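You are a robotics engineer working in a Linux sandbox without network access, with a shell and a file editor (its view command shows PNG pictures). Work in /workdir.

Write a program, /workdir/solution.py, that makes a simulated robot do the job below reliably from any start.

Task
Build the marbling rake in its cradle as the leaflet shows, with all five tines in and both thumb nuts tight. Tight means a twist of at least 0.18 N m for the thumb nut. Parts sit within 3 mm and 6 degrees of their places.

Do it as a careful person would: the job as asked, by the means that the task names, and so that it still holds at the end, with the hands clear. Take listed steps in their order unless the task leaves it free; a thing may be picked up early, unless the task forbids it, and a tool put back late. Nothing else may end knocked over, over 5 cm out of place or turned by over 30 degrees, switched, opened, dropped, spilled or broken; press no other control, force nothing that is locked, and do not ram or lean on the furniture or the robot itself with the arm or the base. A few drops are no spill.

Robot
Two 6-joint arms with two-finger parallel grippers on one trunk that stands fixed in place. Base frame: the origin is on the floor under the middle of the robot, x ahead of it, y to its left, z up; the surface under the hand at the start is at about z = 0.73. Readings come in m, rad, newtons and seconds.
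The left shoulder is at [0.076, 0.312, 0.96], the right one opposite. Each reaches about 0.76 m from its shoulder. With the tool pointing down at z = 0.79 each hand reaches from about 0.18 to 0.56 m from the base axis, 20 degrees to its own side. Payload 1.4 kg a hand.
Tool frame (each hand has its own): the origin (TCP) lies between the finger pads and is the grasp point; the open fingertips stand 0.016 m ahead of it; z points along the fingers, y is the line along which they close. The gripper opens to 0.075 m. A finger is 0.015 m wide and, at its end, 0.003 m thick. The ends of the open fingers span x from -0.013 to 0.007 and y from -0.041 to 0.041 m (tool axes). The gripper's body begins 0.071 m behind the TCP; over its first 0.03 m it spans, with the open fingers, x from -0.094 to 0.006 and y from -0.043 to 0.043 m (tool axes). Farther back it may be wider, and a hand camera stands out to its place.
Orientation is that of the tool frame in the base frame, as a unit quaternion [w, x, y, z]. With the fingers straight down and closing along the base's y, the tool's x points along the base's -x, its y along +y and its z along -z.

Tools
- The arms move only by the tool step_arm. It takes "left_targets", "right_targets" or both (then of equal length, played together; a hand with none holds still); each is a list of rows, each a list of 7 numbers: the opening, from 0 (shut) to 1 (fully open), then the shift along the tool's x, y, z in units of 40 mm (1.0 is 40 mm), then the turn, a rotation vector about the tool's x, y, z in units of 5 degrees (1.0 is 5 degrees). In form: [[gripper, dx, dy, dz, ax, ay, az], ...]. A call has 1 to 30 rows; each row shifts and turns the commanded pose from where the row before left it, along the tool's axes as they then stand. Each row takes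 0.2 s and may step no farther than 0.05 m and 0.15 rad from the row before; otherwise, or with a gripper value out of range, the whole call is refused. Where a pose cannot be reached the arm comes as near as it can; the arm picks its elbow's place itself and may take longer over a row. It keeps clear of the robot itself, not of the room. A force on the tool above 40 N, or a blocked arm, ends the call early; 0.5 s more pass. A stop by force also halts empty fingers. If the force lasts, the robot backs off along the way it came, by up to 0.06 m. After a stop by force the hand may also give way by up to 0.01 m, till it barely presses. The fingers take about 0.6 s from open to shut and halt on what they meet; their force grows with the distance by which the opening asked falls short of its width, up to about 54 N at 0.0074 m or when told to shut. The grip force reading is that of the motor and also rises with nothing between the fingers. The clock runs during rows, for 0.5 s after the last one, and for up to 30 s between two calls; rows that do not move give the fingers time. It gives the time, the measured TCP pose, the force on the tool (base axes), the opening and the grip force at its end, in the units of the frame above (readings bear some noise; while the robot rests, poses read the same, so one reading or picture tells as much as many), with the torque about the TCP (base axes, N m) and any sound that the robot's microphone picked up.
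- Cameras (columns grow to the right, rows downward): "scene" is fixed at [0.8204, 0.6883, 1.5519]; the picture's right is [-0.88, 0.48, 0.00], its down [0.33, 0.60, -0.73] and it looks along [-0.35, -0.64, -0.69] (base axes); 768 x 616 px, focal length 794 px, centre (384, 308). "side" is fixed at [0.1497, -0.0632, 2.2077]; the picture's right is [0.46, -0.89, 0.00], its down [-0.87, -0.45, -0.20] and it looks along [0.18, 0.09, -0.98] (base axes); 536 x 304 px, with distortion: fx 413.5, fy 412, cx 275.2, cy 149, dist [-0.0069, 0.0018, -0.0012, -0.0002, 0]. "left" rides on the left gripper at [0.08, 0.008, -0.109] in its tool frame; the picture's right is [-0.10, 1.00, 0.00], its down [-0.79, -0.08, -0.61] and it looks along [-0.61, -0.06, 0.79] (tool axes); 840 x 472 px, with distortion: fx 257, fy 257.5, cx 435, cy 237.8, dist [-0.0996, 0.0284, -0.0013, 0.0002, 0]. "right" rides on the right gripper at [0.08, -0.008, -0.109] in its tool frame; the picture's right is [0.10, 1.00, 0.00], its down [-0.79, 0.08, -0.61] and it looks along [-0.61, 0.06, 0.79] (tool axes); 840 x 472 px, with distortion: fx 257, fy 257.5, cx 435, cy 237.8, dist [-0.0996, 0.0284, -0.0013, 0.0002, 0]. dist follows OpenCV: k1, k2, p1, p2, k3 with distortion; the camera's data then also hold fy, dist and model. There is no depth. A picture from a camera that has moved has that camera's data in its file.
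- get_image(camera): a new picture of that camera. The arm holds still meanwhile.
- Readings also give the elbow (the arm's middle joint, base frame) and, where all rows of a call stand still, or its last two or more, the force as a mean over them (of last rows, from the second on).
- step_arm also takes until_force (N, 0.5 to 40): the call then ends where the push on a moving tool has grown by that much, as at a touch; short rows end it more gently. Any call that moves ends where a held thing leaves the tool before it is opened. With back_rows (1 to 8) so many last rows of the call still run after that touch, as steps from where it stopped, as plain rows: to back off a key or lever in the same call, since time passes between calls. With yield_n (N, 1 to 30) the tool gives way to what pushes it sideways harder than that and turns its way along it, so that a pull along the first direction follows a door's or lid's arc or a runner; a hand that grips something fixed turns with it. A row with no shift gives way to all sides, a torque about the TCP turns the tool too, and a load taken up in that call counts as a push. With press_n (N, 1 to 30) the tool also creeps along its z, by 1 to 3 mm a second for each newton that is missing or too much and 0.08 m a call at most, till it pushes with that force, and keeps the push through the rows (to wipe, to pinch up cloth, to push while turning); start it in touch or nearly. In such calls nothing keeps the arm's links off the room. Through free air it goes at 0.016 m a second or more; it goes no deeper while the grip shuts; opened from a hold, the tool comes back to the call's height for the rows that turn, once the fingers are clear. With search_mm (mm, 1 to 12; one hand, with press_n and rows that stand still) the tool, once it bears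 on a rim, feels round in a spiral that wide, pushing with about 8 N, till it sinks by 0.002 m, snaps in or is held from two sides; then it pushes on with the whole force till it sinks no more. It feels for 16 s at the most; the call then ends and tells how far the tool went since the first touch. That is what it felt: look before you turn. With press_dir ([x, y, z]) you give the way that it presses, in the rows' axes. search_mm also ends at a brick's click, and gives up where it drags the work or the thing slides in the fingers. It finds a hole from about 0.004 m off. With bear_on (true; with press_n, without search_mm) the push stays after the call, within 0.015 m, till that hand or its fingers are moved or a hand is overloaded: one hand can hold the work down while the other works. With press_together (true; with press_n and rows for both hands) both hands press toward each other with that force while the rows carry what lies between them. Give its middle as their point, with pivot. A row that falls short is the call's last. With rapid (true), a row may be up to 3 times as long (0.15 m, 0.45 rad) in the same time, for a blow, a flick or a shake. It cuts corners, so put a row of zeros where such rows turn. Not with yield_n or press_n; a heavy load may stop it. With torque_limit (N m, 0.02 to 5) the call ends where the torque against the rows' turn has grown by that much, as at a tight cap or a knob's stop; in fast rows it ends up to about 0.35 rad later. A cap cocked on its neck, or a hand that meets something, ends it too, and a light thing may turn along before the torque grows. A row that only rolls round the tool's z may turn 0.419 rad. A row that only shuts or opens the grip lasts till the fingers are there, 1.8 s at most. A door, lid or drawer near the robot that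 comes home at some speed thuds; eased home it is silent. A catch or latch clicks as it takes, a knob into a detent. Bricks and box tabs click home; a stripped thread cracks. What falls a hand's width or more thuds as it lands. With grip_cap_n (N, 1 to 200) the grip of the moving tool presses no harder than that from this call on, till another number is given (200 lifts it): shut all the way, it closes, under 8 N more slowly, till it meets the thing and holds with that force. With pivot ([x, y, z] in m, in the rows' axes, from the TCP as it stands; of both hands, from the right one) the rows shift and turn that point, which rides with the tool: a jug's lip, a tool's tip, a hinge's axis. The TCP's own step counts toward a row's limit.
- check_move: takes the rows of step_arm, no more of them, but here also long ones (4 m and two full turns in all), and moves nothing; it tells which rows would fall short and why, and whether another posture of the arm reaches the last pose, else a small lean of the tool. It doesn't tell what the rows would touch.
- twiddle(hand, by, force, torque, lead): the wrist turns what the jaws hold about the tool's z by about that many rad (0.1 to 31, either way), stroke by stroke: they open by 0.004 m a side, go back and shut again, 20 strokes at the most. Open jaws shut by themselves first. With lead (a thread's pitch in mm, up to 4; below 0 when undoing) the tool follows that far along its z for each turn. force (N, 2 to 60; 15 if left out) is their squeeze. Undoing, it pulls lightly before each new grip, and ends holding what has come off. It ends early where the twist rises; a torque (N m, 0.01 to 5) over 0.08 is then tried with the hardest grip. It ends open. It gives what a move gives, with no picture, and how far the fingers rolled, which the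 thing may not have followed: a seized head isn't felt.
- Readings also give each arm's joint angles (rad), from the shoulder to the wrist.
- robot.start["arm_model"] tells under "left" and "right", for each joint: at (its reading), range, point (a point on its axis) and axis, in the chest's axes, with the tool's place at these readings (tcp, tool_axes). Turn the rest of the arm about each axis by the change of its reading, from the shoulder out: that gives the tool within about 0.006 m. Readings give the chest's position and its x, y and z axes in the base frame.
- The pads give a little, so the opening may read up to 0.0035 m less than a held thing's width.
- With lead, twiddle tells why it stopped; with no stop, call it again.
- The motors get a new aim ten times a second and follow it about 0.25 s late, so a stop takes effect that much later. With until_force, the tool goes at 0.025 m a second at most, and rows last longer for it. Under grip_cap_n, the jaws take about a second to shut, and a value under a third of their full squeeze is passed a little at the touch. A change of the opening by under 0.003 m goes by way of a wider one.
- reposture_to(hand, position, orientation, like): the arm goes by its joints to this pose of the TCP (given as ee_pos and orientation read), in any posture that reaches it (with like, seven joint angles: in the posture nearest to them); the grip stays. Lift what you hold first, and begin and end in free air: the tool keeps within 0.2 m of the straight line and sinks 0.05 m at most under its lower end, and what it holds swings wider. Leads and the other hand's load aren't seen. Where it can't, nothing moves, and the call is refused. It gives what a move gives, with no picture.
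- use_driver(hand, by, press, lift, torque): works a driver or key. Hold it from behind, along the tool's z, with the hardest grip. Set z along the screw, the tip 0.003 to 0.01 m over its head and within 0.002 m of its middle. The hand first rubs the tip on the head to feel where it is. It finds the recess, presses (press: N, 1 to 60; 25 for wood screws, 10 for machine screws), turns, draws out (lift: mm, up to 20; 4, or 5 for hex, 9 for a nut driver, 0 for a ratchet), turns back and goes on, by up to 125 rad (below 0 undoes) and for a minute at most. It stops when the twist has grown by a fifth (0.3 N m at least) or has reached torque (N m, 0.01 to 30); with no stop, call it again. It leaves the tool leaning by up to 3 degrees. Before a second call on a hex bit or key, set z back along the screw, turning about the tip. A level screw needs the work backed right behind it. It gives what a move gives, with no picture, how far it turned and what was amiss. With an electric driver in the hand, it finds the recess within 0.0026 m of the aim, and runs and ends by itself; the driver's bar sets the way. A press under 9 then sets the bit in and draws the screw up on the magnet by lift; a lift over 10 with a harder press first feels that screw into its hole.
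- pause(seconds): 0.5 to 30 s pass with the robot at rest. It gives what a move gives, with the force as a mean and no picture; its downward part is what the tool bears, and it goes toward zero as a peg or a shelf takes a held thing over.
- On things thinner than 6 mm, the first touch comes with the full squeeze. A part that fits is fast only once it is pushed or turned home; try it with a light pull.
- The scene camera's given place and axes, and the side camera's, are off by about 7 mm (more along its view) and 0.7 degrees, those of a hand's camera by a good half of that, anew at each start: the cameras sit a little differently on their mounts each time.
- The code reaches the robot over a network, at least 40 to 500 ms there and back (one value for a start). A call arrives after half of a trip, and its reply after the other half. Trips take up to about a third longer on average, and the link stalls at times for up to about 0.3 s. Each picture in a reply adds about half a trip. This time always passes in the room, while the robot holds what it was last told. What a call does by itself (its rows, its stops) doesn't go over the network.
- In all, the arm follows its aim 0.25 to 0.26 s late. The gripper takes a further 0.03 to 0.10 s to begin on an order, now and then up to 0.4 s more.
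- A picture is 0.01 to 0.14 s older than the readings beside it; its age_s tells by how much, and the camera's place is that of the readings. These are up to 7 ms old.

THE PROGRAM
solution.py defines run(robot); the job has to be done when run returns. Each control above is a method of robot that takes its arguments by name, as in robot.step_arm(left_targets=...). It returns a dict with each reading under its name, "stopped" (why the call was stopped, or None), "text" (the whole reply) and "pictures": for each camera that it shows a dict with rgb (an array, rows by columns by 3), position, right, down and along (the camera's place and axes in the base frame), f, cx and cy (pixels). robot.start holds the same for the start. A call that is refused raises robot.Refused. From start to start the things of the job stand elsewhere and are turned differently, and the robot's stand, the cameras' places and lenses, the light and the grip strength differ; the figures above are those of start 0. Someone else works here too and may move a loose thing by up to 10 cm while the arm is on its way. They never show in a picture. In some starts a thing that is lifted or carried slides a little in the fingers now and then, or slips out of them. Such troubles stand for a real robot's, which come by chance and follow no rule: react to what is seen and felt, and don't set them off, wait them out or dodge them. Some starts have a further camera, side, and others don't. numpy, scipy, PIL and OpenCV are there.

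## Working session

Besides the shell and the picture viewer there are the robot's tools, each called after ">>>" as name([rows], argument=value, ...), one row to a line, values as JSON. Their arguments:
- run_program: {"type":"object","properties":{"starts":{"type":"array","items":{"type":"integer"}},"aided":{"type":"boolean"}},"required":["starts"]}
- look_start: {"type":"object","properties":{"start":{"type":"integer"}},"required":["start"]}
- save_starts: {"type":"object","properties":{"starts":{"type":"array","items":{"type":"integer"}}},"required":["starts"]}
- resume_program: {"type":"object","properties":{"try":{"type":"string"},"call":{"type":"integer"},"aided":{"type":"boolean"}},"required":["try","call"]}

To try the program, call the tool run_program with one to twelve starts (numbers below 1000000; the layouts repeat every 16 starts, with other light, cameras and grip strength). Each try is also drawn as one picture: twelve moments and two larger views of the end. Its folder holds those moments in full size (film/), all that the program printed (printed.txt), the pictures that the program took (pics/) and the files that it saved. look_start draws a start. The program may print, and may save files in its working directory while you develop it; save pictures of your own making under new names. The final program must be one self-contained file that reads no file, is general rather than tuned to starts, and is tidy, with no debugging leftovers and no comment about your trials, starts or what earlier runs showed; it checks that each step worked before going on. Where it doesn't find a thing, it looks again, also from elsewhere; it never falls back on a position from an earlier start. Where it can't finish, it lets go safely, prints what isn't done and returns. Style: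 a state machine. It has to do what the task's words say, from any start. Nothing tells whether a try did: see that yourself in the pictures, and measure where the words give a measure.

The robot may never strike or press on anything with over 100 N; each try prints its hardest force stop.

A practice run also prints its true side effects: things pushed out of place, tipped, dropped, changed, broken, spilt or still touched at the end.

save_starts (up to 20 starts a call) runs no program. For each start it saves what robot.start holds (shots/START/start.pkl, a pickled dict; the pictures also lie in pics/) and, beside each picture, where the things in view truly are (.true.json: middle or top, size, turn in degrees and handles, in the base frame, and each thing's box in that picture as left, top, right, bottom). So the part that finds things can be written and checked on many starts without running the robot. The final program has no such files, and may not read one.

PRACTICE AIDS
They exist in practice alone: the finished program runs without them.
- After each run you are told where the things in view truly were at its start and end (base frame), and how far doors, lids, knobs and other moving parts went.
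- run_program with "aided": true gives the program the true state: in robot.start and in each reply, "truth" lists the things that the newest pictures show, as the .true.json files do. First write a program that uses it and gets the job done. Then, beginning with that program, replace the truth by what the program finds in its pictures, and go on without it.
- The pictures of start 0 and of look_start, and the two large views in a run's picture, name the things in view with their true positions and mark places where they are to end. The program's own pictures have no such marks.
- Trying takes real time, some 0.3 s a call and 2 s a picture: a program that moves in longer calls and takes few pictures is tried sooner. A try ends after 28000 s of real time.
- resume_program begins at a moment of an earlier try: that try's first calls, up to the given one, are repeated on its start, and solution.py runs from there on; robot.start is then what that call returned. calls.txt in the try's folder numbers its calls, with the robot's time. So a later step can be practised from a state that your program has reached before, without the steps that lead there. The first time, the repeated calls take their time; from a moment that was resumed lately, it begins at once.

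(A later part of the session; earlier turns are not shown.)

```bash
cd /workdir && cat src/d_world.py src/e_tines.py src/f_handle.py exp/dev.py exp/e10.py
```

```text
# ---------------------------------------------------------------- the workplace

class Part:
    """A tine, the handle bar or a nut: where it is, and how it lies in the hand while it is held."""

    def __init__(self, kind, pose=None):
        self.kind, self.shape, self.pose = kind, SHAPES[kind], pose
        self.in_hand = None


def grip_pose(point, yaw, lean):
    """The tool's pose that puts the fingers' lowest corner at the point's height and their pads around it."""
    axes = tool_axes(yaw, lean)
    behind = np.interp(lean, (0, 30 * DEG), (5 * MM, 1.5 * MM))
    return pose_of(point - axes @ FINGERTIP - turn(UP * yaw) @ [behind, 0, 0], axes)


def limits(level, height, angle):
    """Tolerances for the parts of a twist."""
    return np.r_[level, level, height, np.broadcast_to(angle, 3)]


class Workplace:
    """What is known of the things on the table, and how the arms get about between them."""

    def __init__(self, robot):
        self.robot = robot
        self.parts = [Part(kind, flat_pose(x, y, POST_Z)) for kind, x, y in POSTS]
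        self.rake = np.eye(4)
        self.fixed_views, jigs = [], []
        for name in ("scene", "side"):
            if name in robot.start["pictures"]:
                view = View(robot.start["pictures"][name])
                jig = find_jig(view)
                if jig is not None:
                    jigs.append(np.r_[carry(jig, (0, 0, 0.77))[:2], yaw_of(jig)])
                    view.pose = inverse(jig) @ view.pose
                    self.fixed_views.append(view)
        x, y, yaw = np.mean(jigs, axis=0)
        self.arms = [Arm(robot, side, flat_pose(x, y, 0, yaw)) for side in ("left", "right")]

    def things(self, *ignored):
        return [(part.shape, part.pose) for part in self.parts
                if part.pose is not None and part.in_hand is None and part not in ignored]

    def obstacles(self, *ignored):
        return [(JIG, np.eye(4)), (TABLE_AND_LEAFLET, np.eye(4))] + self.things(*ignored)

    def other(self, arm):
        return self.arms[arm is self.arms[0]]

    def look(self, arm, watched=None):
        """A hand's picture, placed against the jig; it also tells how the rake head and a held or watched part lie."""
        view = arm.look(self.things(), self.other(arm).bodies())
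        if arm.held:
            self.measure_held(arm, view)
        if watched:
            self.measure(watched, [view])
        if view.placed and np.linalg.norm(view.eye - (0, 0, RAKE_Z)) < 0.25:
            hiding = self.things() + ([(arm.held.shape, arm.held.pose)] if arm.held else [])
            fit = Fit(RAKE, np.eye(4), [view], spread((MM, MM, 0.1 * MM), (0.001, 0.001, 0.005)), (0, 0, RAKE_Z), hiding)
            if fit.refine(3).support > 0.6 and fit.count > 60:
                self.rake = fit.pose
        return view

    def measure(self, part, views):
        """Corrects a lying part's pose by pictures."""
        prior = spread(0.3 * MM, 0.003) if part.kind in SEAT_YS else spread((2.5 * MM, 2.5 * MM, 0.7 * MM), (0.008, 0.008, 0.03))
        fit = Fit(part.shape, part.pose, views, prior, None, [(JIG, np.eye(4))] + self.things(part))
        part.support = fit.solve(0.7, 2, (4, 3, 2, 1.5)).support
        if part.support > 0.5:
            part.pose = fit.pose

    def measure_held(self, arm, view):
        """Checks how a part lies between the fingers, and seeks it more widely if it seems to have slid."""
        part, tool = arm.held, arm.tool
        start, pinch, others = tool @ part.in_hand, carry(tool, (0, 0, 0.012)), self.obstacles()[:1] + self.things()
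        still = Fit(part.shape, start, [view], spread_in(tool, 0.4 * MM, 0.008), pinch, others).refine(3)
        slid = Fit(part.shape, start, [view], spread_in(tool, (3 * MM, 0.6 * MM, 3 * MM), (0.015, 0.1, 0.015)), pinch, others)
        fit = still
        if still.support < 0.7 and slid.solve(0.8, 3, (4, 3, 3, 2, 2, 1.5)).support > max(0.55, still.support + 0.2):
            fit = slid
        part.pose, part.in_hand, part.support = fit.pose, inverse(tool) @ fit.pose, fit.support
        part.slid = fit is slid

    def comfort(self, arm, tools, opening, *ignored):
        """How well an arm can take the poses, from 1 (with room to spare) down to 0 or less (not at all)."""
        score = 1.0
        for tool in tools[::-1]:
            joints = arm.posture(tool)
            score = min(score, -1.0 if joints is None else arm.ease(joints) / 0.25)
            if score <= 0:
                return score
        bodies, obstacles = hand_bodies(tools[0], opening), self.obstacles(*ignored)
        return min(score, clearance(bodies[:2], obstacles, 2.8 * MM) / (1.4 * MM) - 1,
                   clearance(bodies[2:] + [(CAMERA_HOUSING, tools[0])], obstacles, 0.016) / 0.012 - 1 / 3)

    def travel(self, arm, tool, room=0.012):
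        """Goes to the pose through free air, raising the arm on the way as far as needed."""
        joints = arm.posture(tool)
        if joints is None:
            raise Setback(f"the {arm.side} arm cannot reach there")
        obstacles = self.obstacles() + self.other(arm).bodies()

        def gap(here):
            return clearance(arm.bodies_at(arm.calibration.tool(here)), obstacles, room)

        ends = [(end, gap(end)) for end in (arm.joints, joints)]
        routes = []
        for lift in (0, 0.07, 0.14, 0.24, 0.36, 0.5):
            corners = [arm.joints, *(arm.raised(end, lift) for end, _ in ends if lift), joints]
            way = np.vstack([np.linspace(a, b, int(abs(b - a).max() / 0.025) + 2) for a, b in zip(corners, corners[1:])])
            routes.append((min(gap(here) - min(room, *(free - MM + 0.1 * abs(here - end).max() for end, free in ends))
                               for here in way), corners))
            if routes[-1][0] >= 0:
                break
        spare, corners = max(routes, key=lambda route: route[0])
        if spare < -room / 2:
            raise Setback(f"the {arm.side} arm finds no free way")
        arm.swing(corners[1:])

    def align(self, arm, goal, point, tolerance, looks=3, watched=None):
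        """Looks and corrects by turns, till a point of the tool is at its goal; the goal may shift with what is seen."""
        for _ in range(looks):
            self.look(arm, watched)
            if not arm.misses(goal(), point, tolerance):
                return
            arm.settle(goal(), point, tolerance)

    def park(self, arm):
        self.travel(arm, pose_of((-0.2, arm.sign * 0.3, 0.97), tool_axes(0, 0.2)))

    def calibrate(self, arm):
        """Takes pictures from several postures, which place the arm against the jig and its camera on the hand."""
        views, tips, s = [], [], arm.sign
        for place, yaw, lean in (((-0.19, 0.24, 0.96), 0, 10), ((-0.13, 0.12, 0.91), -30, 20),
                                 ((-0.10, 0.28, 0.90), -50, 5), ((-0.10, 0.10, 0.89), 0, 40)):
            self.travel(arm, pose_of(np.multiply(place, (1, s, 1)), tool_axes(s * yaw * DEG, lean * DEG)))
            views.append(self.look(arm))
            tips.append(arm.measure_fingertips(views[-1]))
        offset = np.median([tip for tip in tips if tip is not None], axis=0)
        arm.calibration.mount[:3, 3] -= offset
        arm.calibration.state[Calibration.FLANGE] += offset
        self.park(arm)
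        return views + [self.look(arm)]

    def pick(self, arm, part, grip, width, spare, rise):
        """Takes a part by a grip given in its own frame, and lifts it."""
        arm.set_grip(width + spare)
        self.travel(arm, shifted(part.pose @ grip, 0.035 * UP))
        self.align(arm, lambda: shifted(part.pose @ grip, 0.035 * UP), FINGERTIP, limits(2.5 * MM, 6 * MM, 0.04), 2, part)
        arm.glide(shifted(part.pose @ grip, 1 * MM * UP), 0.012)
        self.align(arm, lambda: part.pose @ grip, FINGERTIP, limits(1.2 * MM, 1.2 * MM, 0.025), 2, part)
        arm.set_grip(0)
        if not -3.5 * MM < arm.opening - width < 1.5 * MM:
            raise Setback(f"the {part.kind} part is not between the fingers")
        self.look(arm, part)
        arm.held, part.in_hand = part, inverse(arm.tool) @ part.pose
        arm.glide(shifted(arm.tool, rise * UP), 0.01)
        self.look(arm)

    def release(self, arm, opening, rise=0.035):
        part = arm.held
        arm.set_grip(opening)
        if part:
            part.in_hand = arm.held = None
        arm.glide(shifted(arm.tool, rise * UP), 0.012)

# ---------------------------------------------------------------- tines

LEANS = np.arange(15, 61, 5) * DEG
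TIP = np.array([0.0, 0.0, -TINE_LENGTH])


def head_width(kind, yaw):
    return 0.014 if kind == "round" else 0.012 + 0.004 * abs(np.cos(yaw))


def plan_tine(place, tine, seat):
    """The arm, and the tine's grip and its pose in the seat, that leave the most room."""
    yaws = np.arange(-90, 91, 15 if tine.kind == "round" else 90) * DEG
    plans = []
    for arm, lean in itertools.product(place.arms, LEANS):
        def rating(pose, yaw, spare):
            tool = grip_pose(pose[:3, 3] + 3 * MM * UP, yaw, lean)
            tools = [tool, shifted(tool, 0.064 * UP)]
            return place.comfort(arm, tools, head_width(tine.kind, yaw) + spare, tine) - 0.1 * abs(yaw)

        takes, puts = ([rating(pose, yaw, spare) for yaw in yaws] for pose, spare in ((tine.pose, 0.016), (seat, 0.005)))
        for take, put in itertools.product(range(len(yaws)), repeat=2):
            if tine.kind == "round" or take == put:
                score = min(takes[take], puts[put]) + 0.1 * (takes[take] + puts[put]) - 0.4 * abs(lean - 30 * DEG)
                plans.append((score, arm, lean, yaws[take], yaws[put]))
    return max(plans, key=lambda plan: plan[0])


def insert_tine(place, arm, y, heading):
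    """Feels the held tine's tip into its hole in the rake head and slides it home."""
    tine = arm.held
    ahead = turn(UP * heading) @ [1, 0, 0]

    def goal(height, offset=np.zeros(3)):
        spin = heading - heading_of(inverse(tine.in_hand))
        spin = spin if tine.kind == "round" else np.pi * round(spin / np.pi)
        return shifted(place.rake @ flat_pose(0, y, RAKE_Z + TINE_LENGTH + height, spin), offset) @ inverse(tine.in_hand)

    def tip():
        return carry(inverse(place.rake) @ tine.pose, TIP) - (0, y, RAKE_Z)

    place.travel(arm, goal(0.016))
    place.look(arm)
    for short in (0.6, 1.4, 0.0, 2.2, 0.6, -1.0, 1.4, 0.0):
        offset = -short * MM * ahead
        point = carry(tine.in_hand, TIP)
        arm.glide(goal(4.5 * MM, offset), 0.006, point)
        place.align(arm, lambda: goal(3.5 * MM, offset), point, limits(0.8 * MM, 1.8 * MM, 0.025))
        note('before', tip=carry(arm.tool @ tine.in_hand, TIP) - (0, y, RAKE_Z))
        arm.glide(goal(-7 * MM, offset), 0.003, point, free=False)
        place.look(arm)
        note('landed', tip=tip())
        if tip()[2] < -1.5 * MM:
            arm.glide(goal(-0.016), 0.004, point, free=False)
            place.look(arm)
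            note('deeper', tip=tip())
            if tip()[2] < -8 * MM:
                break
        arm.glide(shifted(arm.tool, (0.010 - tip()[2]) * UP), 0.006, free=False)
        place.look(arm)
    else:
        raise Setback("a tine does not find its hole")
    arm.glide(goal(-TINE_LENGTH - 2 * MM), 0.008, point, free=False)
    place.look(arm)
    note('home', tip=tip())
    place.release(arm, arm.opening + 0.0065)
    tine.pose = place.rake @ flat_pose(0, y, RAKE_Z)

# ---------------------------------------------------------------- the handle bar

BAR_Z = RAKE_Z + HEAD_HEIGHT


def handle_grips():
    """(grip in the bar's frame, width, lean) for its block's ends and sides."""
    for lean, quarter in itertools.product(LEANS, range(4)):
        yield grip_pose(np.array([0, 0, 0.027]), quarter * np.pi / 2, lean), (0.064, 0.014)[quarter % 2], lean


def plan_handle(place, handle):
    plans = []
    for arm, (grip, width, lean) in itertools.product(place.arms, handle_grips()):
        tool = handle.pose @ grip
        take = place.comfort(arm, [tool, shifted(tool, 0.04 * UP)], min(width + 0.02, FULL_OPENING), handle)
        if take > 0:
            for spin in (0, np.pi):
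                tool = flat_pose(0, 0, BAR_Z, spin) @ grip
                put = place.comfort(arm, [tool, shifted(tool, 0.04 * UP)], min(width + 0.02, FULL_OPENING), handle)
                plans.append((min(take, put) - 0.4 * abs(lean - 30 * DEG), arm, grip, width, spin))
    return max(plans, key=lambda plan: plan[0])


def fit_handle(place, arm, spin):
    handle = arm.held

    def goal(height):
        return place.rake @ flat_pose(0, 0, STUD_Z + height, spin) @ inverse(handle.in_hand)

    def holes():
        ends = carry(inverse(place.rake) @ handle.pose, [(0, y * np.cos(spin), 0) for y in STUD_YS])
        return ends - [(0, y, STUD_Z) for y in STUD_YS]

    place.travel(arm, goal(0.016))
    place.look(arm)
    point = handle.in_hand[:3, 3]
    for attempt in range(6):
        arm.glide(goal(4.5 * MM), 0.006, point)
        place.align(arm, lambda: goal(3 * MM), point, limits(0.6 * MM, 1.5 * MM, (0.01, 0.025, 0.005)), 4)
        note('before', holes=holes().ravel())
        arm.glide(goal(-7 * MM), 0.003, point, free=False)
        place.look(arm)
        note('landed', holes=holes().ravel())
        if holes()[:, 2].min() < -1.5 * MM:
            arm.glide(goal(-0.013), 0.004, point, free=False)
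            place.look(arm)
            note('deeper', holes=holes().ravel())
            if holes()[:, 2].max() < -5 * MM:
                break
        arm.glide(shifted(arm.tool, (0.008 - holes()[:, 2].min()) * UP), 0.006, free=False)
        place.look(arm)
    else:
        raise Setback("the handle bar does not go over the studs")
    arm.glide(goal(BAR_Z - STUD_Z - 3 * MM), 0.005, point, free=False)
    place.look(arm)
    note('home', holes=holes().ravel())
    place.release(arm, arm.opening + 0.02)
    place.look(arm, handle)
    note('left', holes=holes().ravel())


# ---- dev only
import pickle, traceback, time as _time
np.set_printoptions(suppress=True, linewidth=200, precision=2)
LOG = {'views': [], 'notes': []}
def keep(tag, view, arm=None, **more):
    ok, enc = cv2.imencode('.png', view.rgb[..., ::-1])
    d = dict(tag=tag, png=enc.tobytes(), pose=view.pose.copy(), focal=view.focal, centre=view.centre, lens=view.lens,
             support=getattr(view, 'support', 0), placed=getattr(view, 'placed', 0), **more)
    if arm is not None:
        d.update(side=arm.side, tool=arm.tool, opening=arm.opening, joints=arm.joints.copy(), aim=arm.aim.copy(),
                 state=arm.calibration.state.copy(), mount=arm.calibration.mount.copy(),
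                 held=None if arm.held is None else (arm.held.kind, arm.held.in_hand.copy()))
    LOG['views'].append(d)
    return len(LOG['views']) - 1
def save():
    pickle.dump(LOG, open('log.pkl', 'wb'))
def mm(x): return np.round(np.asarray(x) * 1000, 1)
def note(tag, **kw):
    print('  ', tag, *[f'{k}={mm(v)}' if isinstance(v, np.ndarray) else f'{k}={v}' for k, v in kw.items()])
_look = Workplace.look
def _look2(self, arm, watched=None):
    before = arm.tool
    h = None if arm.held is None else arm.held.in_hand.copy()
    wp = None if watched is None else watched.pose.copy()
    v = _look(self, arm, watched)
    import sys
    k = keep(sys._getframe(1).f_code.co_name, v, arm, parts=[(p.kind, None if p.pose is None else p.pose.copy()) for p in self.parts])
    extra = '' if arm.held is None else 'held %.2f %s %s' % (arm.held.support, 'SLID' if arm.held.slid else '', mm(twist_between(h, arm.held.in_hand)))
    if watched is not None: extra += 'watched %.2f %s' % (watched.support, mm(twist_between(wp, watched.pose)) if watched.pose is not None else None)
    print(k, arm.side[0], sys._getframe(1).f_code.co_name, 'c%d' % len(CALLS), '%.2f' % v.support, '' if v.placed else 'UNPLACED', mm(twist_between(before, arm.tool, FINGERTIP)[:3]), extra)
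    return v
Workplace.look = _look2
CALLS = []
class Spy:
    def __init__(self, robot):
        self._r = robot; self.start = robot.start; self.Refused = robot.Refused
    def __getattr__(self, name):
        f = getattr(self._r, name)
        def g(**kw):
            r = f(**kw)
            CALLS.append(name)
            if r.get('stopped'): print('   STOP', name, r['stopped'])
            for key in r:
                if 'sound' in key and r[key]: print('   SOUND', r[key])
            if 'truth' in r and r['truth']: self.truth = r['truth']
            return r
        return g
def truth_parts(W, robot):
    T = robot.start['truth']
    posts = [t for t in T if t['name'] == 'round tine']
    ox = posts[0]['centre'][0] + 0.035
    oy = max(t['centre'][1] for t in posts) - 0.22
    for t in T:
        if t['name'] in ('handle bar', 'thumb nut'):
            kind = 'handle' if t['name'] == 'handle bar' else 'nut'
            W.parts.append(Part(kind, flat_pose(t['centre'][0] - ox, t['centre'][1] - oy, t['foot_top_z'][0], (t['yaw'] - 90) * DEG)))
def run(robot):
    import sys
    out = sys.stdout
    sys.stdout = open('dev.txt', 'w')
    err = ''
    try:
        main(Spy(robot))
    except Exception:
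        err = traceback.format_exc()
        print(err)
    sys.stdout.close(); sys.stdout = out
    save()
    print(err[-300:])

def tines(W):
    for kind in ('round', 'flat'):
        ts = sorted([p for p in W.parts if p.kind == kind], key=lambda p: -p.pose[1, 3])
        for tine, y in zip(ts, SEAT_YS[kind]):
            score, arm, lean, take, put = plan_tine(W, tine, flat_pose(0, y, RAKE_Z))
            print('PLAN', kind, y, round(score, 2), arm.side, round(lean / DEG), round(take / DEG), round(put / DEG))
            o = W.other(arm)
            if o.tool[0, 3] > -0.15: W.park(o)
            W.pick(arm, tine, inverse(tine.pose) @ grip_pose(tine.pose[:3, 3] + 3 * MM * UP, take, lean), head_width(kind, take), 0.016, 0.064)
            insert_tine(W, arm, y, put)
def handle(W):
    h = [p for p in W.parts if p.kind == 'handle'][0]
    score, arm, grip, width, spin = plan_handle(W, h)
    print('PLAN handle', score, arm.side, width, tilt_of(grip) / DEG, spin)
    o = W.other(arm)
    if o.tool[0, 3] > -0.15: W.park(o)
    W.pick(arm, h, grip, width, 0.02, 0.03)
    print('width', arm.opening)
    fit_handle(W, arm, spin)
def checkpoint(W, name):
    r = W.robot
    W.robot = None
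    for a in W.arms: a.robot = None; a.reply = {k: v for k, v in a.reply.items() if k != 'pictures'}
    d = dict(arms=[{k: v for k, v in a.__dict__.items() if k not in ('chain', 'calibration', 'held')} for a in W.arms],
             chains=[a.chain.__dict__ for a in W.arms], cals=[{k: v for k, v in a.calibration.__dict__.items() if k != 'chain'} for a in W.arms],
             parts=[(p.kind, p.pose) for p in W.parts], rake=W.rake, calls=len(CALLS))
    pickle.dump(d, open(name + '.pkl', 'wb'))
    print('CHECKPOINT', name, len(CALLS))
    W.robot = r
    for a in W.arms: a.robot = r
def main(robot):
    W = Workplace(robot)
    truth_parts(W, robot)
    for arm in W.arms: W.calibrate(arm)
    tines(W)
    checkpoint(W, 'tines')
    handle(W)
    for arm in W.arms: W.park(arm)
    checkpoint(W, 'handle')
```

```bash
cd /workdir && cat build.sh lv.py feas.py t3.py && ./build.sh src/e_tines.py src/f_handle.py exp/dev.py exp/e10.py && python -c "import solution" && cat shots/0/pics/*scene*.true.json | head -c 3000
```

```text
#!/bin/bash
# usage: build.sh [extra files...]
cd /workdir
cat src/a_geometry.py src/b_vision.py src/c_arm.py src/d_world.py > core.py
cat core.py "$@" > solution.py
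import pickle,cv2,numpy as np
from core import *
import core
from zoom import zoom
from mont import mont
np.set_printoptions(suppress=True,linewidth=200,precision=2)
def load(run):
    return pickle.load(open(f'runs/{run}/log.pkl','rb'))['views']
def view(d):
    rgb=cv2.imdecode(np.frombuffer(d['png'],np.uint8),1)[...,::-1].copy()
    P=d['pose']
    v=View(dict(rgb=rgb,position=P[:3,3],right=P[:3,0],down=P[:3,1],along=P[:3,2],f=d['focal'][0],fy=d['focal'][1],cx=d['centre'][0]+.5,cy=d['centre'][1]+.5,dist=d['lens']))
    if 'tool' in d: v.blockers=hand_bodies(d['tool'],d['opening'])
    v.d=d
    return v
def around(v,point,half,sc,bodies=(),g=0.6,flip=True,label=None,pts=()):
    u=v.project(np.array(point)).round().astype(int)
    hx,hy=(half,half) if np.isscalar(half) else half
    x0=int(np.clip(u[0]-hx,0,v.size[0]-2*hx));y0=int(np.clip(u[1]-hy,0,v.size[1]-2*hy))
    P=[v.project(np.array(p)) for p in pts]
    for sh,po in bodies:
        p,_=v.edge_samples(sh,po)
        if len(p): P+=list(v.project(p))
    i=zoom(v.rgb,x0,y0,x0+2*hx,y0+2*hy,sc,g,pts=P,tick=0)
    if flip: i=i[::-1,::-1].copy()
    if label is not None: cv2.putText(i,str(label),(3,14),0,0.5,(0,0,255),1)
    return i
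def mm(x): return np.round(np.asarray(x)*1000,1)
from solution import *
import pickle,time,json,sys
def world(i,tines_in=True):
    s=pickle.load(open(f'shots/{i}/start.pkl','rb'))
    s['truth']=json.load(open(f'shots/{i}/pics/000_scene.true.json'))['things']
    R=type('R',(),{'start':s})
    W=Workplace.__new__(Workplace);W.robot=R;W.rake=np.eye(4)
    W.parts=[Part(kind, flat_pose(x, y, POST_Z)) for kind, x, y in POSTS]
    posts=[t for t in s['truth'] if t['name']=='round tine']
    ox=posts[0]['centre'][0]+.035;oy=max(t['centre'][1] for t in posts)-.22
    W.arms=[Arm(R,side,flat_pose(ox,oy,0)) for side in('left','right')]
    truth_parts(W,R)
    if tines_in:
      for kind in ('round','flat'):
        ts = sorted([p for p in W.parts if p.kind == kind], key=lambda p: -p.pose[1, 3])
        for tine, y in zip(ts, SEAT_YS[kind]): tine.pose=flat_pose(0,y,RAKE_Z)
    return W
def detail(W,arm,tool,opening,part):
    q=arm.posture(shifted(tool,0.02*UP))
    if q is None: return None
    b=hand_bodies(tool,opening);o=W.obstacles(part)
    return arm.ease(q),clearance(b[:2],o)*1e3,clearance(b[2:]+[(CAMERA_HOUSING,tool)],o)*1e3
from solution import *
import pickle,time,json
for i in range(16):
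    s=pickle.load(open(f'shots/{i}/start.pkl','rb'))
    s['truth']=json.load(open(f'shots/{i}/pics/000_scene.true.json'))['things']
    R=type('R',(),{'start':s})
    W=Workplace(R)
    truth_parts(W,R)
    for kind in ('round','flat'):
        ts = sorted([p for p in W.parts if p.kind == kind], key=lambda p: -p.pose[1, 3])
        for tine, y in zip(ts, SEAT_YS[kind]): tine.pose=flat_pose(0,y,RAKE_Z)
    h = [p for p in W.parts if p.kind == 'handle'][0]
    try:
        score, arm, grip, width, spin = plan_handle(W, h)
        print(i,round(score,2), arm.side, width, round(180-tilt_of(grip) / DEG), spin)
    except ValueError: print(i,'no pick')
{"time_s": 0.0, "things": [{"name": "round tine", "centre": [0.52, 0.22, 0.775], "size": [0.014, 0.014, 0.064], "yaw": -90.0, "tilt": 0, "foot_top_z": [0.743, 0.807], "box": [428, 431, 441, 447]}, {"name": "round tine", "centre": [0.52, 0.165, 0.775], "size": [0.014, 0.014, 0.064], "yaw": -90.0, "tilt": 0, "foot_top_z": [0.743, 0.807], "box": [405, 398, 417, 414]}, {"name": "round tine", "centre": [0.52, -0.22, 0.775], "size": [0.014, 0.014, 0.064], "yaw": -90.0, "tilt": 0, "foot_top_z": [0.743, 0.807], "box": [282, 225, 292, 238]}, {"name": "flat tine", "centre": [0.58, 0.195, 0.775], "size": [0.016, 0.012, 0.064], "yaw": -90.0, "tilt": 0, "foot_top_z": [0.743, 0.807], "box": [371, 433, 386, 453]}, {"name": "flat tine", "centre": [0.52, -0.165, 0.775], "size": [0.016, 0.012, 0.064], "yaw": -90.0, "tilt": 0, "foot_top_z": [0.743, 0.807], "box": [295, 245, 307, 260]}, {"name": "handle bar", "centre": [0.708, 0.154, 0.765], "size": [0.192, 0.028, 0.048], "yaw": 96.0, "tilt": 0, "foot_top_z": [0.741, 0.789], "box": [221, 427, 318, 557]}, {"name": "thumb nut", "centre": [0.47, 0.301, 0.738], "size": [0.029, 0.029, 0.017], "yaw": 100.0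, "tilt": 0, "foot_top_z": [0.73, 0.747], "box": [492, 489, 518, 516]}, {"name": "thumb nut", "centre": [0.51, -0.082, 0.749], "size": [0.029, 0.029, 0.017], "yaw": -36.0, "tilt": 0, "foot_top_z": [0.741, 0.758], "box": [324, 298, 344, 318]}, {"name": "orange poured coaster", "centre": [0.575, -0.54, 0.734], "size": [0.095, 0.095, 0.008], "yaw": -93.0, "tilt": 0, "foot_top_z": [0.73, 0.738], "box": [161, 152, 226, 195]}, {"name": "purple poured coaster", "centre": [0.565, 0.545, 0.734], "size": [0.095, 0.095, 0.008], "yaw": -86.0, "tilt": 0, "foot_top_z": [0.73, 0.738]}]}
```

View /workdir/start0/pics/000_scene.png

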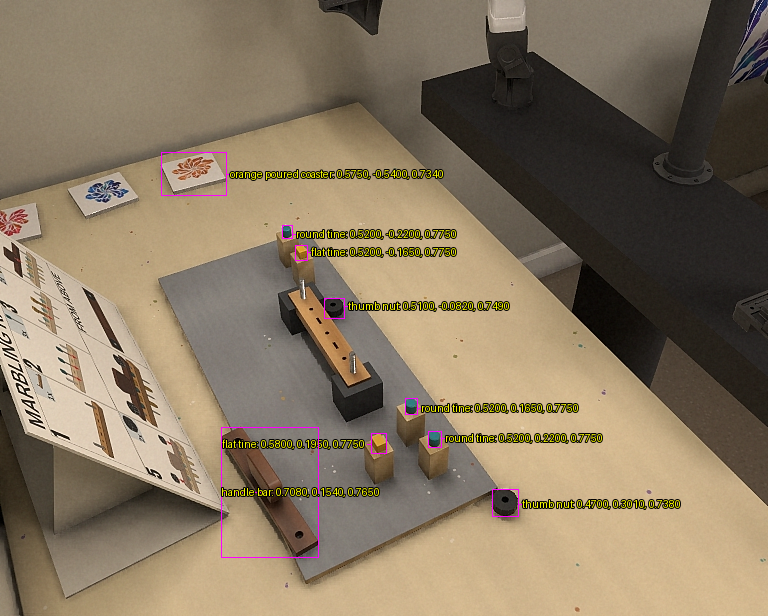

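>>> run_program(starts=[1,2,3,4,5,10], aided=true)

```text
start 1: the program ran to its end; ended at 287 s after 209 calls; force stops 0; side effects: none; picture: runs/010_start1/film.png
truly, at the start (base frame, m): round tine middle [0.47, 0.22, 0.775], turned -90.0 degrees; round tine middle [0.47, 0.165, 0.775], turned -90.0 degrees; round tine middle [0.47, -0.22, 0.775], turned -90.0 degrees; flat tine middle [0.53, 0.195, 0.775], turned -90.0 degrees; flat tine middle [0.47, -0.165, 0.775], turned -90.0 degrees; handle bar middle [0.582, 0.034, 0.765], turned 75.0 degrees; thumb nut middle [0.405, 0.202, 0.743], turned 62.0 degrees; thumb nut middle [0.653, -0.055, 0.749], turned -38.0 degrees; purple poured coaster middle [0.515, 0.545, 0.734], turned -86.0 degrees; orange poured coaster middle [0.525, -0.54, 0.734], turned -93.0 degrees
truly, at the end (base frame, m): round tine middle [0.505, 0.052, 0.777], turned 1.0 degrees; round tine middle [0.505, 0.0, 0.777], turned -91.0 degrees; round tine middle [0.505, -0.053, 0.777], turned -15.0 degrees; flat tine middle [0.505, 0.025, 0.777], turned -89.0 degrees; flat tine middle [0.506, -0.026, 0.777], turned -90.0 degrees; handle bar middle [0.505, -0.001, 0.833], turned 90.0 degrees; thumb nut middle [0.405, 0.202, 0.743], turned 61.0 degrees; thumb nut middle [0.653, -0.055, 0.749], turned -38.0 degrees; rake head middle [0.505, -0.001, 0.804], turned -90.0 degrees; orange poured coaster middle [0.525, -0.54, 0.734], turned -93.0 degrees; purple poured coaster middle [0.515, 0.545, 0.734], turned -86.0 degrees; rake parts board middle [0.54, 0.0, 0.761], turned -90.0 degrees

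start 2: the program ran to its end; ended at 270 s after 205 calls; force stops 0; side effects: none; picture: runs/010_start2/film.png
truly, at the start (base frame, m): round tine middle [0.47, 0.17, 0.775], turned -90.0 degrees; round tine middle [0.47, 0.115, 0.775], turned -90.0 degrees; round tine middle [0.47, -0.27, 0.775], turned -90.0 degrees; flat tine middle [0.53, 0.145, 0.775], turned -90.0 degrees; flat tine middle [0.47, -0.215, 0.775], turned -90.0 degrees; handle bar middle [0.615, -0.05, 0.765], turned -90.0 degrees; thumb nut middle [0.438, -0.119, 0.749], turned 86.0 degrees; thumb nut middle [0.537, -0.013, 0.749], turned -120.0 degrees; rake head middle [0.505, -0.05, 0.804], turned -90.0 degrees; purple poured coaster middle [0.515, 0.495, 0.734], turned -86.0 degrees; rake parts board middle [0.54, -0.05, 0.761], turned -90.0 degrees
truly, at the end (base frame, m): round tine middle [0.505, 0.001, 0.777], turned -169.0 degrees; round tine middle [0.505, -0.051, 0.777], turned -60.0 degrees; round tine middle [0.505, -0.103, 0.777], turned -80.0 degrees; flat tine middle [0.505, -0.025, 0.777], turned -90.0 degrees; flat tine middle [0.505, -0.077, 0.777], turned -90.0 degrees; handle bar middle [0.506, -0.05, 0.833], turned -90.0 degrees; thumb nut middle [0.438, -0.119, 0.749], turned 86.0 degrees; thumb nut middle [0.537, -0.013, 0.749], turned -120.0 degrees; purple poured coaster middle [0.515, 0.495, 0.734], turned -86.0 degrees; orange poured coaster middle [0.525, -0.59, 0.734], turned -93.0 degrees; rake head middle [0.505, -0.051, 0.804], turned -90.0 degrees; rake parts board middle [0.54, -0.05, 0.761], turned -90.0 degrees

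start 3: the program ran to its end; ended at 297 s after 214 calls; force stops 0; side effects: none; picture: runs/010_start3/film.png
truly, at the start (base frame, m): round tine middle [0.52, 0.22, 0.775], turned -90.0 degrees; round tine middle [0.52, 0.165, 0.775], turned -90.0 degrees; round tine middle [0.52, -0.22, 0.775], turned -90.0 degrees; flat tine middle [0.58, 0.195, 0.775], turned -90.0 degrees; flat tine middle [0.52, -0.165, 0.775], turned -90.0 degrees; handle bar middle [0.583, 0.299, 0.761], turned -12.0 degrees; thumb nut middle [0.607, 0.074, 0.749], turned 97.0 degrees; thumb nut middle [0.479, 0.021, 0.749], turned -142.0 degrees; rake head middle [0.555, 0.0, 0.804], turned -90.0 degrees; purple poured coaster middle [0.565, 0.545, 0.734], turned -86.0 degrees; rake parts board middle [0.59, 0.0, 0.761], turned -90.0 degrees
truly, at the end (base frame, m): round tine middle [0.555, 0.052, 0.777], turned -120.0 degrees; round tine middle [0.555, 0.0, 0.777], turned -60.0 degrees; round tine middle [0.555, -0.052, 0.777], turned -56.0 degrees; flat tine middle [0.555, 0.026, 0.777], turned -90.0 degrees; flat tine middle [0.554, -0.026, 0.777], turned -90.0 degrees; handle bar middle [0.555, 0.0, 0.833], turned -90.0 degrees; thumb nut middle [0.607, 0.074, 0.749], turned 97.0 degrees; thumb nut middle [0.479, 0.021, 0.749], turned -142.0 degrees; orange poured coaster middle [0.575, -0.54, 0.734], turned -93.0 degrees; purple poured coaster middle [0.565, 0.545, 0.734], turned -86.0 degrees; rake head middle [0.554, 0.0, 0.804], turned -90.0 degrees; rake parts board middle [0.59, 0.0, 0.761], turned -90.0 degrees

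start 4: the program ran to its end; ended at 233 s after 182 calls; force stops 0; side effects: none; picture: runs/010_start4/film.png
truly, at the start (base frame, m): round tine middle [0.47, 0.27, 0.775], turned -90.0 degrees; round tine middle [0.47, 0.215, 0.775], turned -90.0 degrees; round tine middle [0.47, -0.17, 0.775], turned -90.0 degrees; flat tine middle [0.53, 0.245, 0.775], turned -90.0 degrees; flat tine middle [0.47, -0.115, 0.775], turned -90.0 degrees; handle bar middle [0.597, -0.215, 0.765], turned -84.0 degrees; thumb nut middle [0.468, 0.35, 0.738], turned -46.0 degrees; thumb nut middle [0.445, 0.173, 0.749], turned 41.0 degrees; orange poured coaster middle [0.525, -0.49, 0.734], turned -93.0 degrees; purple poured coaster middle [0.515, 0.595, 0.734], turned -86.0 degrees
truly, at the end (base frame, m): round tine middle [0.505, 0.102, 0.777], turned 1.0 degrees; round tine middle [0.505, 0.05, 0.777], turned -90.0 degrees; round tine middle [0.506, -0.002, 0.777], turned -15.0 degrees; flat tine middle [0.505, 0.075, 0.777], turned -90.0 degrees; flat tine middle [0.505, 0.024, 0.777], turned -90.0 degrees; handle bar middle [0.506, 0.05, 0.833], turned -90.0 degrees; thumb nut middle [0.468, 0.35, 0.738], turned -46.0 degrees; thumb nut middle [0.445, 0.173, 0.749], turned 41.0 degrees; purple poured coaster middle [0.515, 0.595, 0.734], turned -86.0 degrees; orange poured coaster middle [0.525, -0.49, 0.734], turned -93.0 degrees; rake head middle [0.505, 0.05, 0.804], turned -90.0 degrees; rake parts board middle [0.54, 0.05, 0.761], turned -90.0 degrees

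start 5: the program ran to its end; ended at 288 s after 209 calls; force stops 0; side effects: none; picture: runs/010_start5/film.png
truly, at the start (base frame, m): round tine middle [0.47, 0.07, 0.775], turned -90.0 degrees; round tine middle [0.47, 0.015, 0.775], turned -90.0 degrees; round tine middle [0.47, -0.37, 0.775], turned -90.0 degrees; flat tine middle [0.53, 0.045, 0.775], turned -90.0 degrees; flat tine middle [0.47, -0.315, 0.775], turned -90.0 degrees; handle bar middle [0.604, -0.38, 0.765], turned 99.0 degrees; thumb nut middle [0.526, -0.018, 0.749], turned 50.0 degrees; thumb nut middle [0.442, -0.102, 0.749], turned 135.0 degrees; rake head middle [0.505, -0.15, 0.804], turned -90.0 degrees; purple poured coaster middle [0.515, 0.395, 0.734], turned -86.0 degrees; rake parts board middle [0.54, -0.15, 0.761], turned -90.0 degrees
truly, at the end (base frame, m): round tine middle [0.505, -0.098, 0.777], turned -95.0 degrees; round tine middle [0.505, -0.15, 0.777], turned -89.0 degrees; round tine middle [0.504, -0.202, 0.777], turned -88.0 degrees; flat tine middle [0.505, -0.124, 0.777], turned -91.0 degrees; flat tine middle [0.505, -0.176, 0.777], turned -90.0 degrees; handle bar middle [0.505, -0.149, 0.833], turned 90.0 degrees; thumb nut middle [0.526, -0.018, 0.749], turned 50.0 degrees; thumb nut middle [0.442, -0.102, 0.749], turned 135.0 degrees; purple poured coaster middle [0.515, 0.395, 0.734], turned -86.0 degrees; orange poured coaster middle [0.525, -0.69, 0.734], turned -93.0 degrees; rake head middle [0.504, -0.15, 0.804], turned -90.0 degrees; rake parts board middle [0.54, -0.15, 0.761], turned -90.0 degrees

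start 10: the program ran to its end; ended at 285 s after 234 calls; force stops 0; side effects: none; picture: runs/010_start10/film.png
truly, at the start (base frame, m): round tine middle [0.47, 0.12, 0.775], turned -90.0 degrees; round tine middle [0.47, 0.065, 0.775], turned -90.0 degrees; round tine middle [0.47, -0.32, 0.775], turned -90.0 degrees; flat tine middle [0.53, 0.095, 0.775], turned -90.0 degrees; flat tine middle [0.47, -0.265, 0.775], turned -90.0 degrees; handle bar middle [0.372, -0.018, 0.761], turned -49.0 degrees; thumb nut middle [0.588, 0.16, 0.749], turned -109.0 degrees; thumb nut middle [0.615, -0.246, 0.749], turned 60.0 degrees; rake head middle [0.505, -0.1, 0.804], turned -90.0 degrees; purple poured coaster middle [0.515, 0.445, 0.734], turned -86.0 degrees; rake parts board middle [0.54, -0.1, 0.761], turned -90.0 degrees
truly, at the end (base frame, m): round tine middle [0.505, -0.048, 0.777], turned -90.0 degrees; round tine middle [0.505, -0.1, 0.777], turned -135.0 degrees; round tine middle [0.505, -0.153, 0.777], turned -82.0 degrees; flat tine middle [0.505, -0.075, 0.777], turned -90.0 degrees; flat tine middle [0.506, -0.126, 0.777], turned -90.0 degrees; handle bar middle [0.506, -0.1, 0.833], turned 90.0 degrees; thumb nut middle [0.588, 0.16, 0.749], turned -110.0 degrees; thumb nut middle [0.615, -0.246, 0.749], turned 60.0 degrees; purple poured coaster middle [0.515, 0.445, 0.734], turned -86.0 degrees; rake head middle [0.505, -0.1, 0.804], turned -90.0 degrees; orange poured coaster middle [0.525, -0.64, 0.734], turned -93.0 degrees; rake parts board middle [0.54, -0.1, 0.761], turned -90.0 degrees
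```

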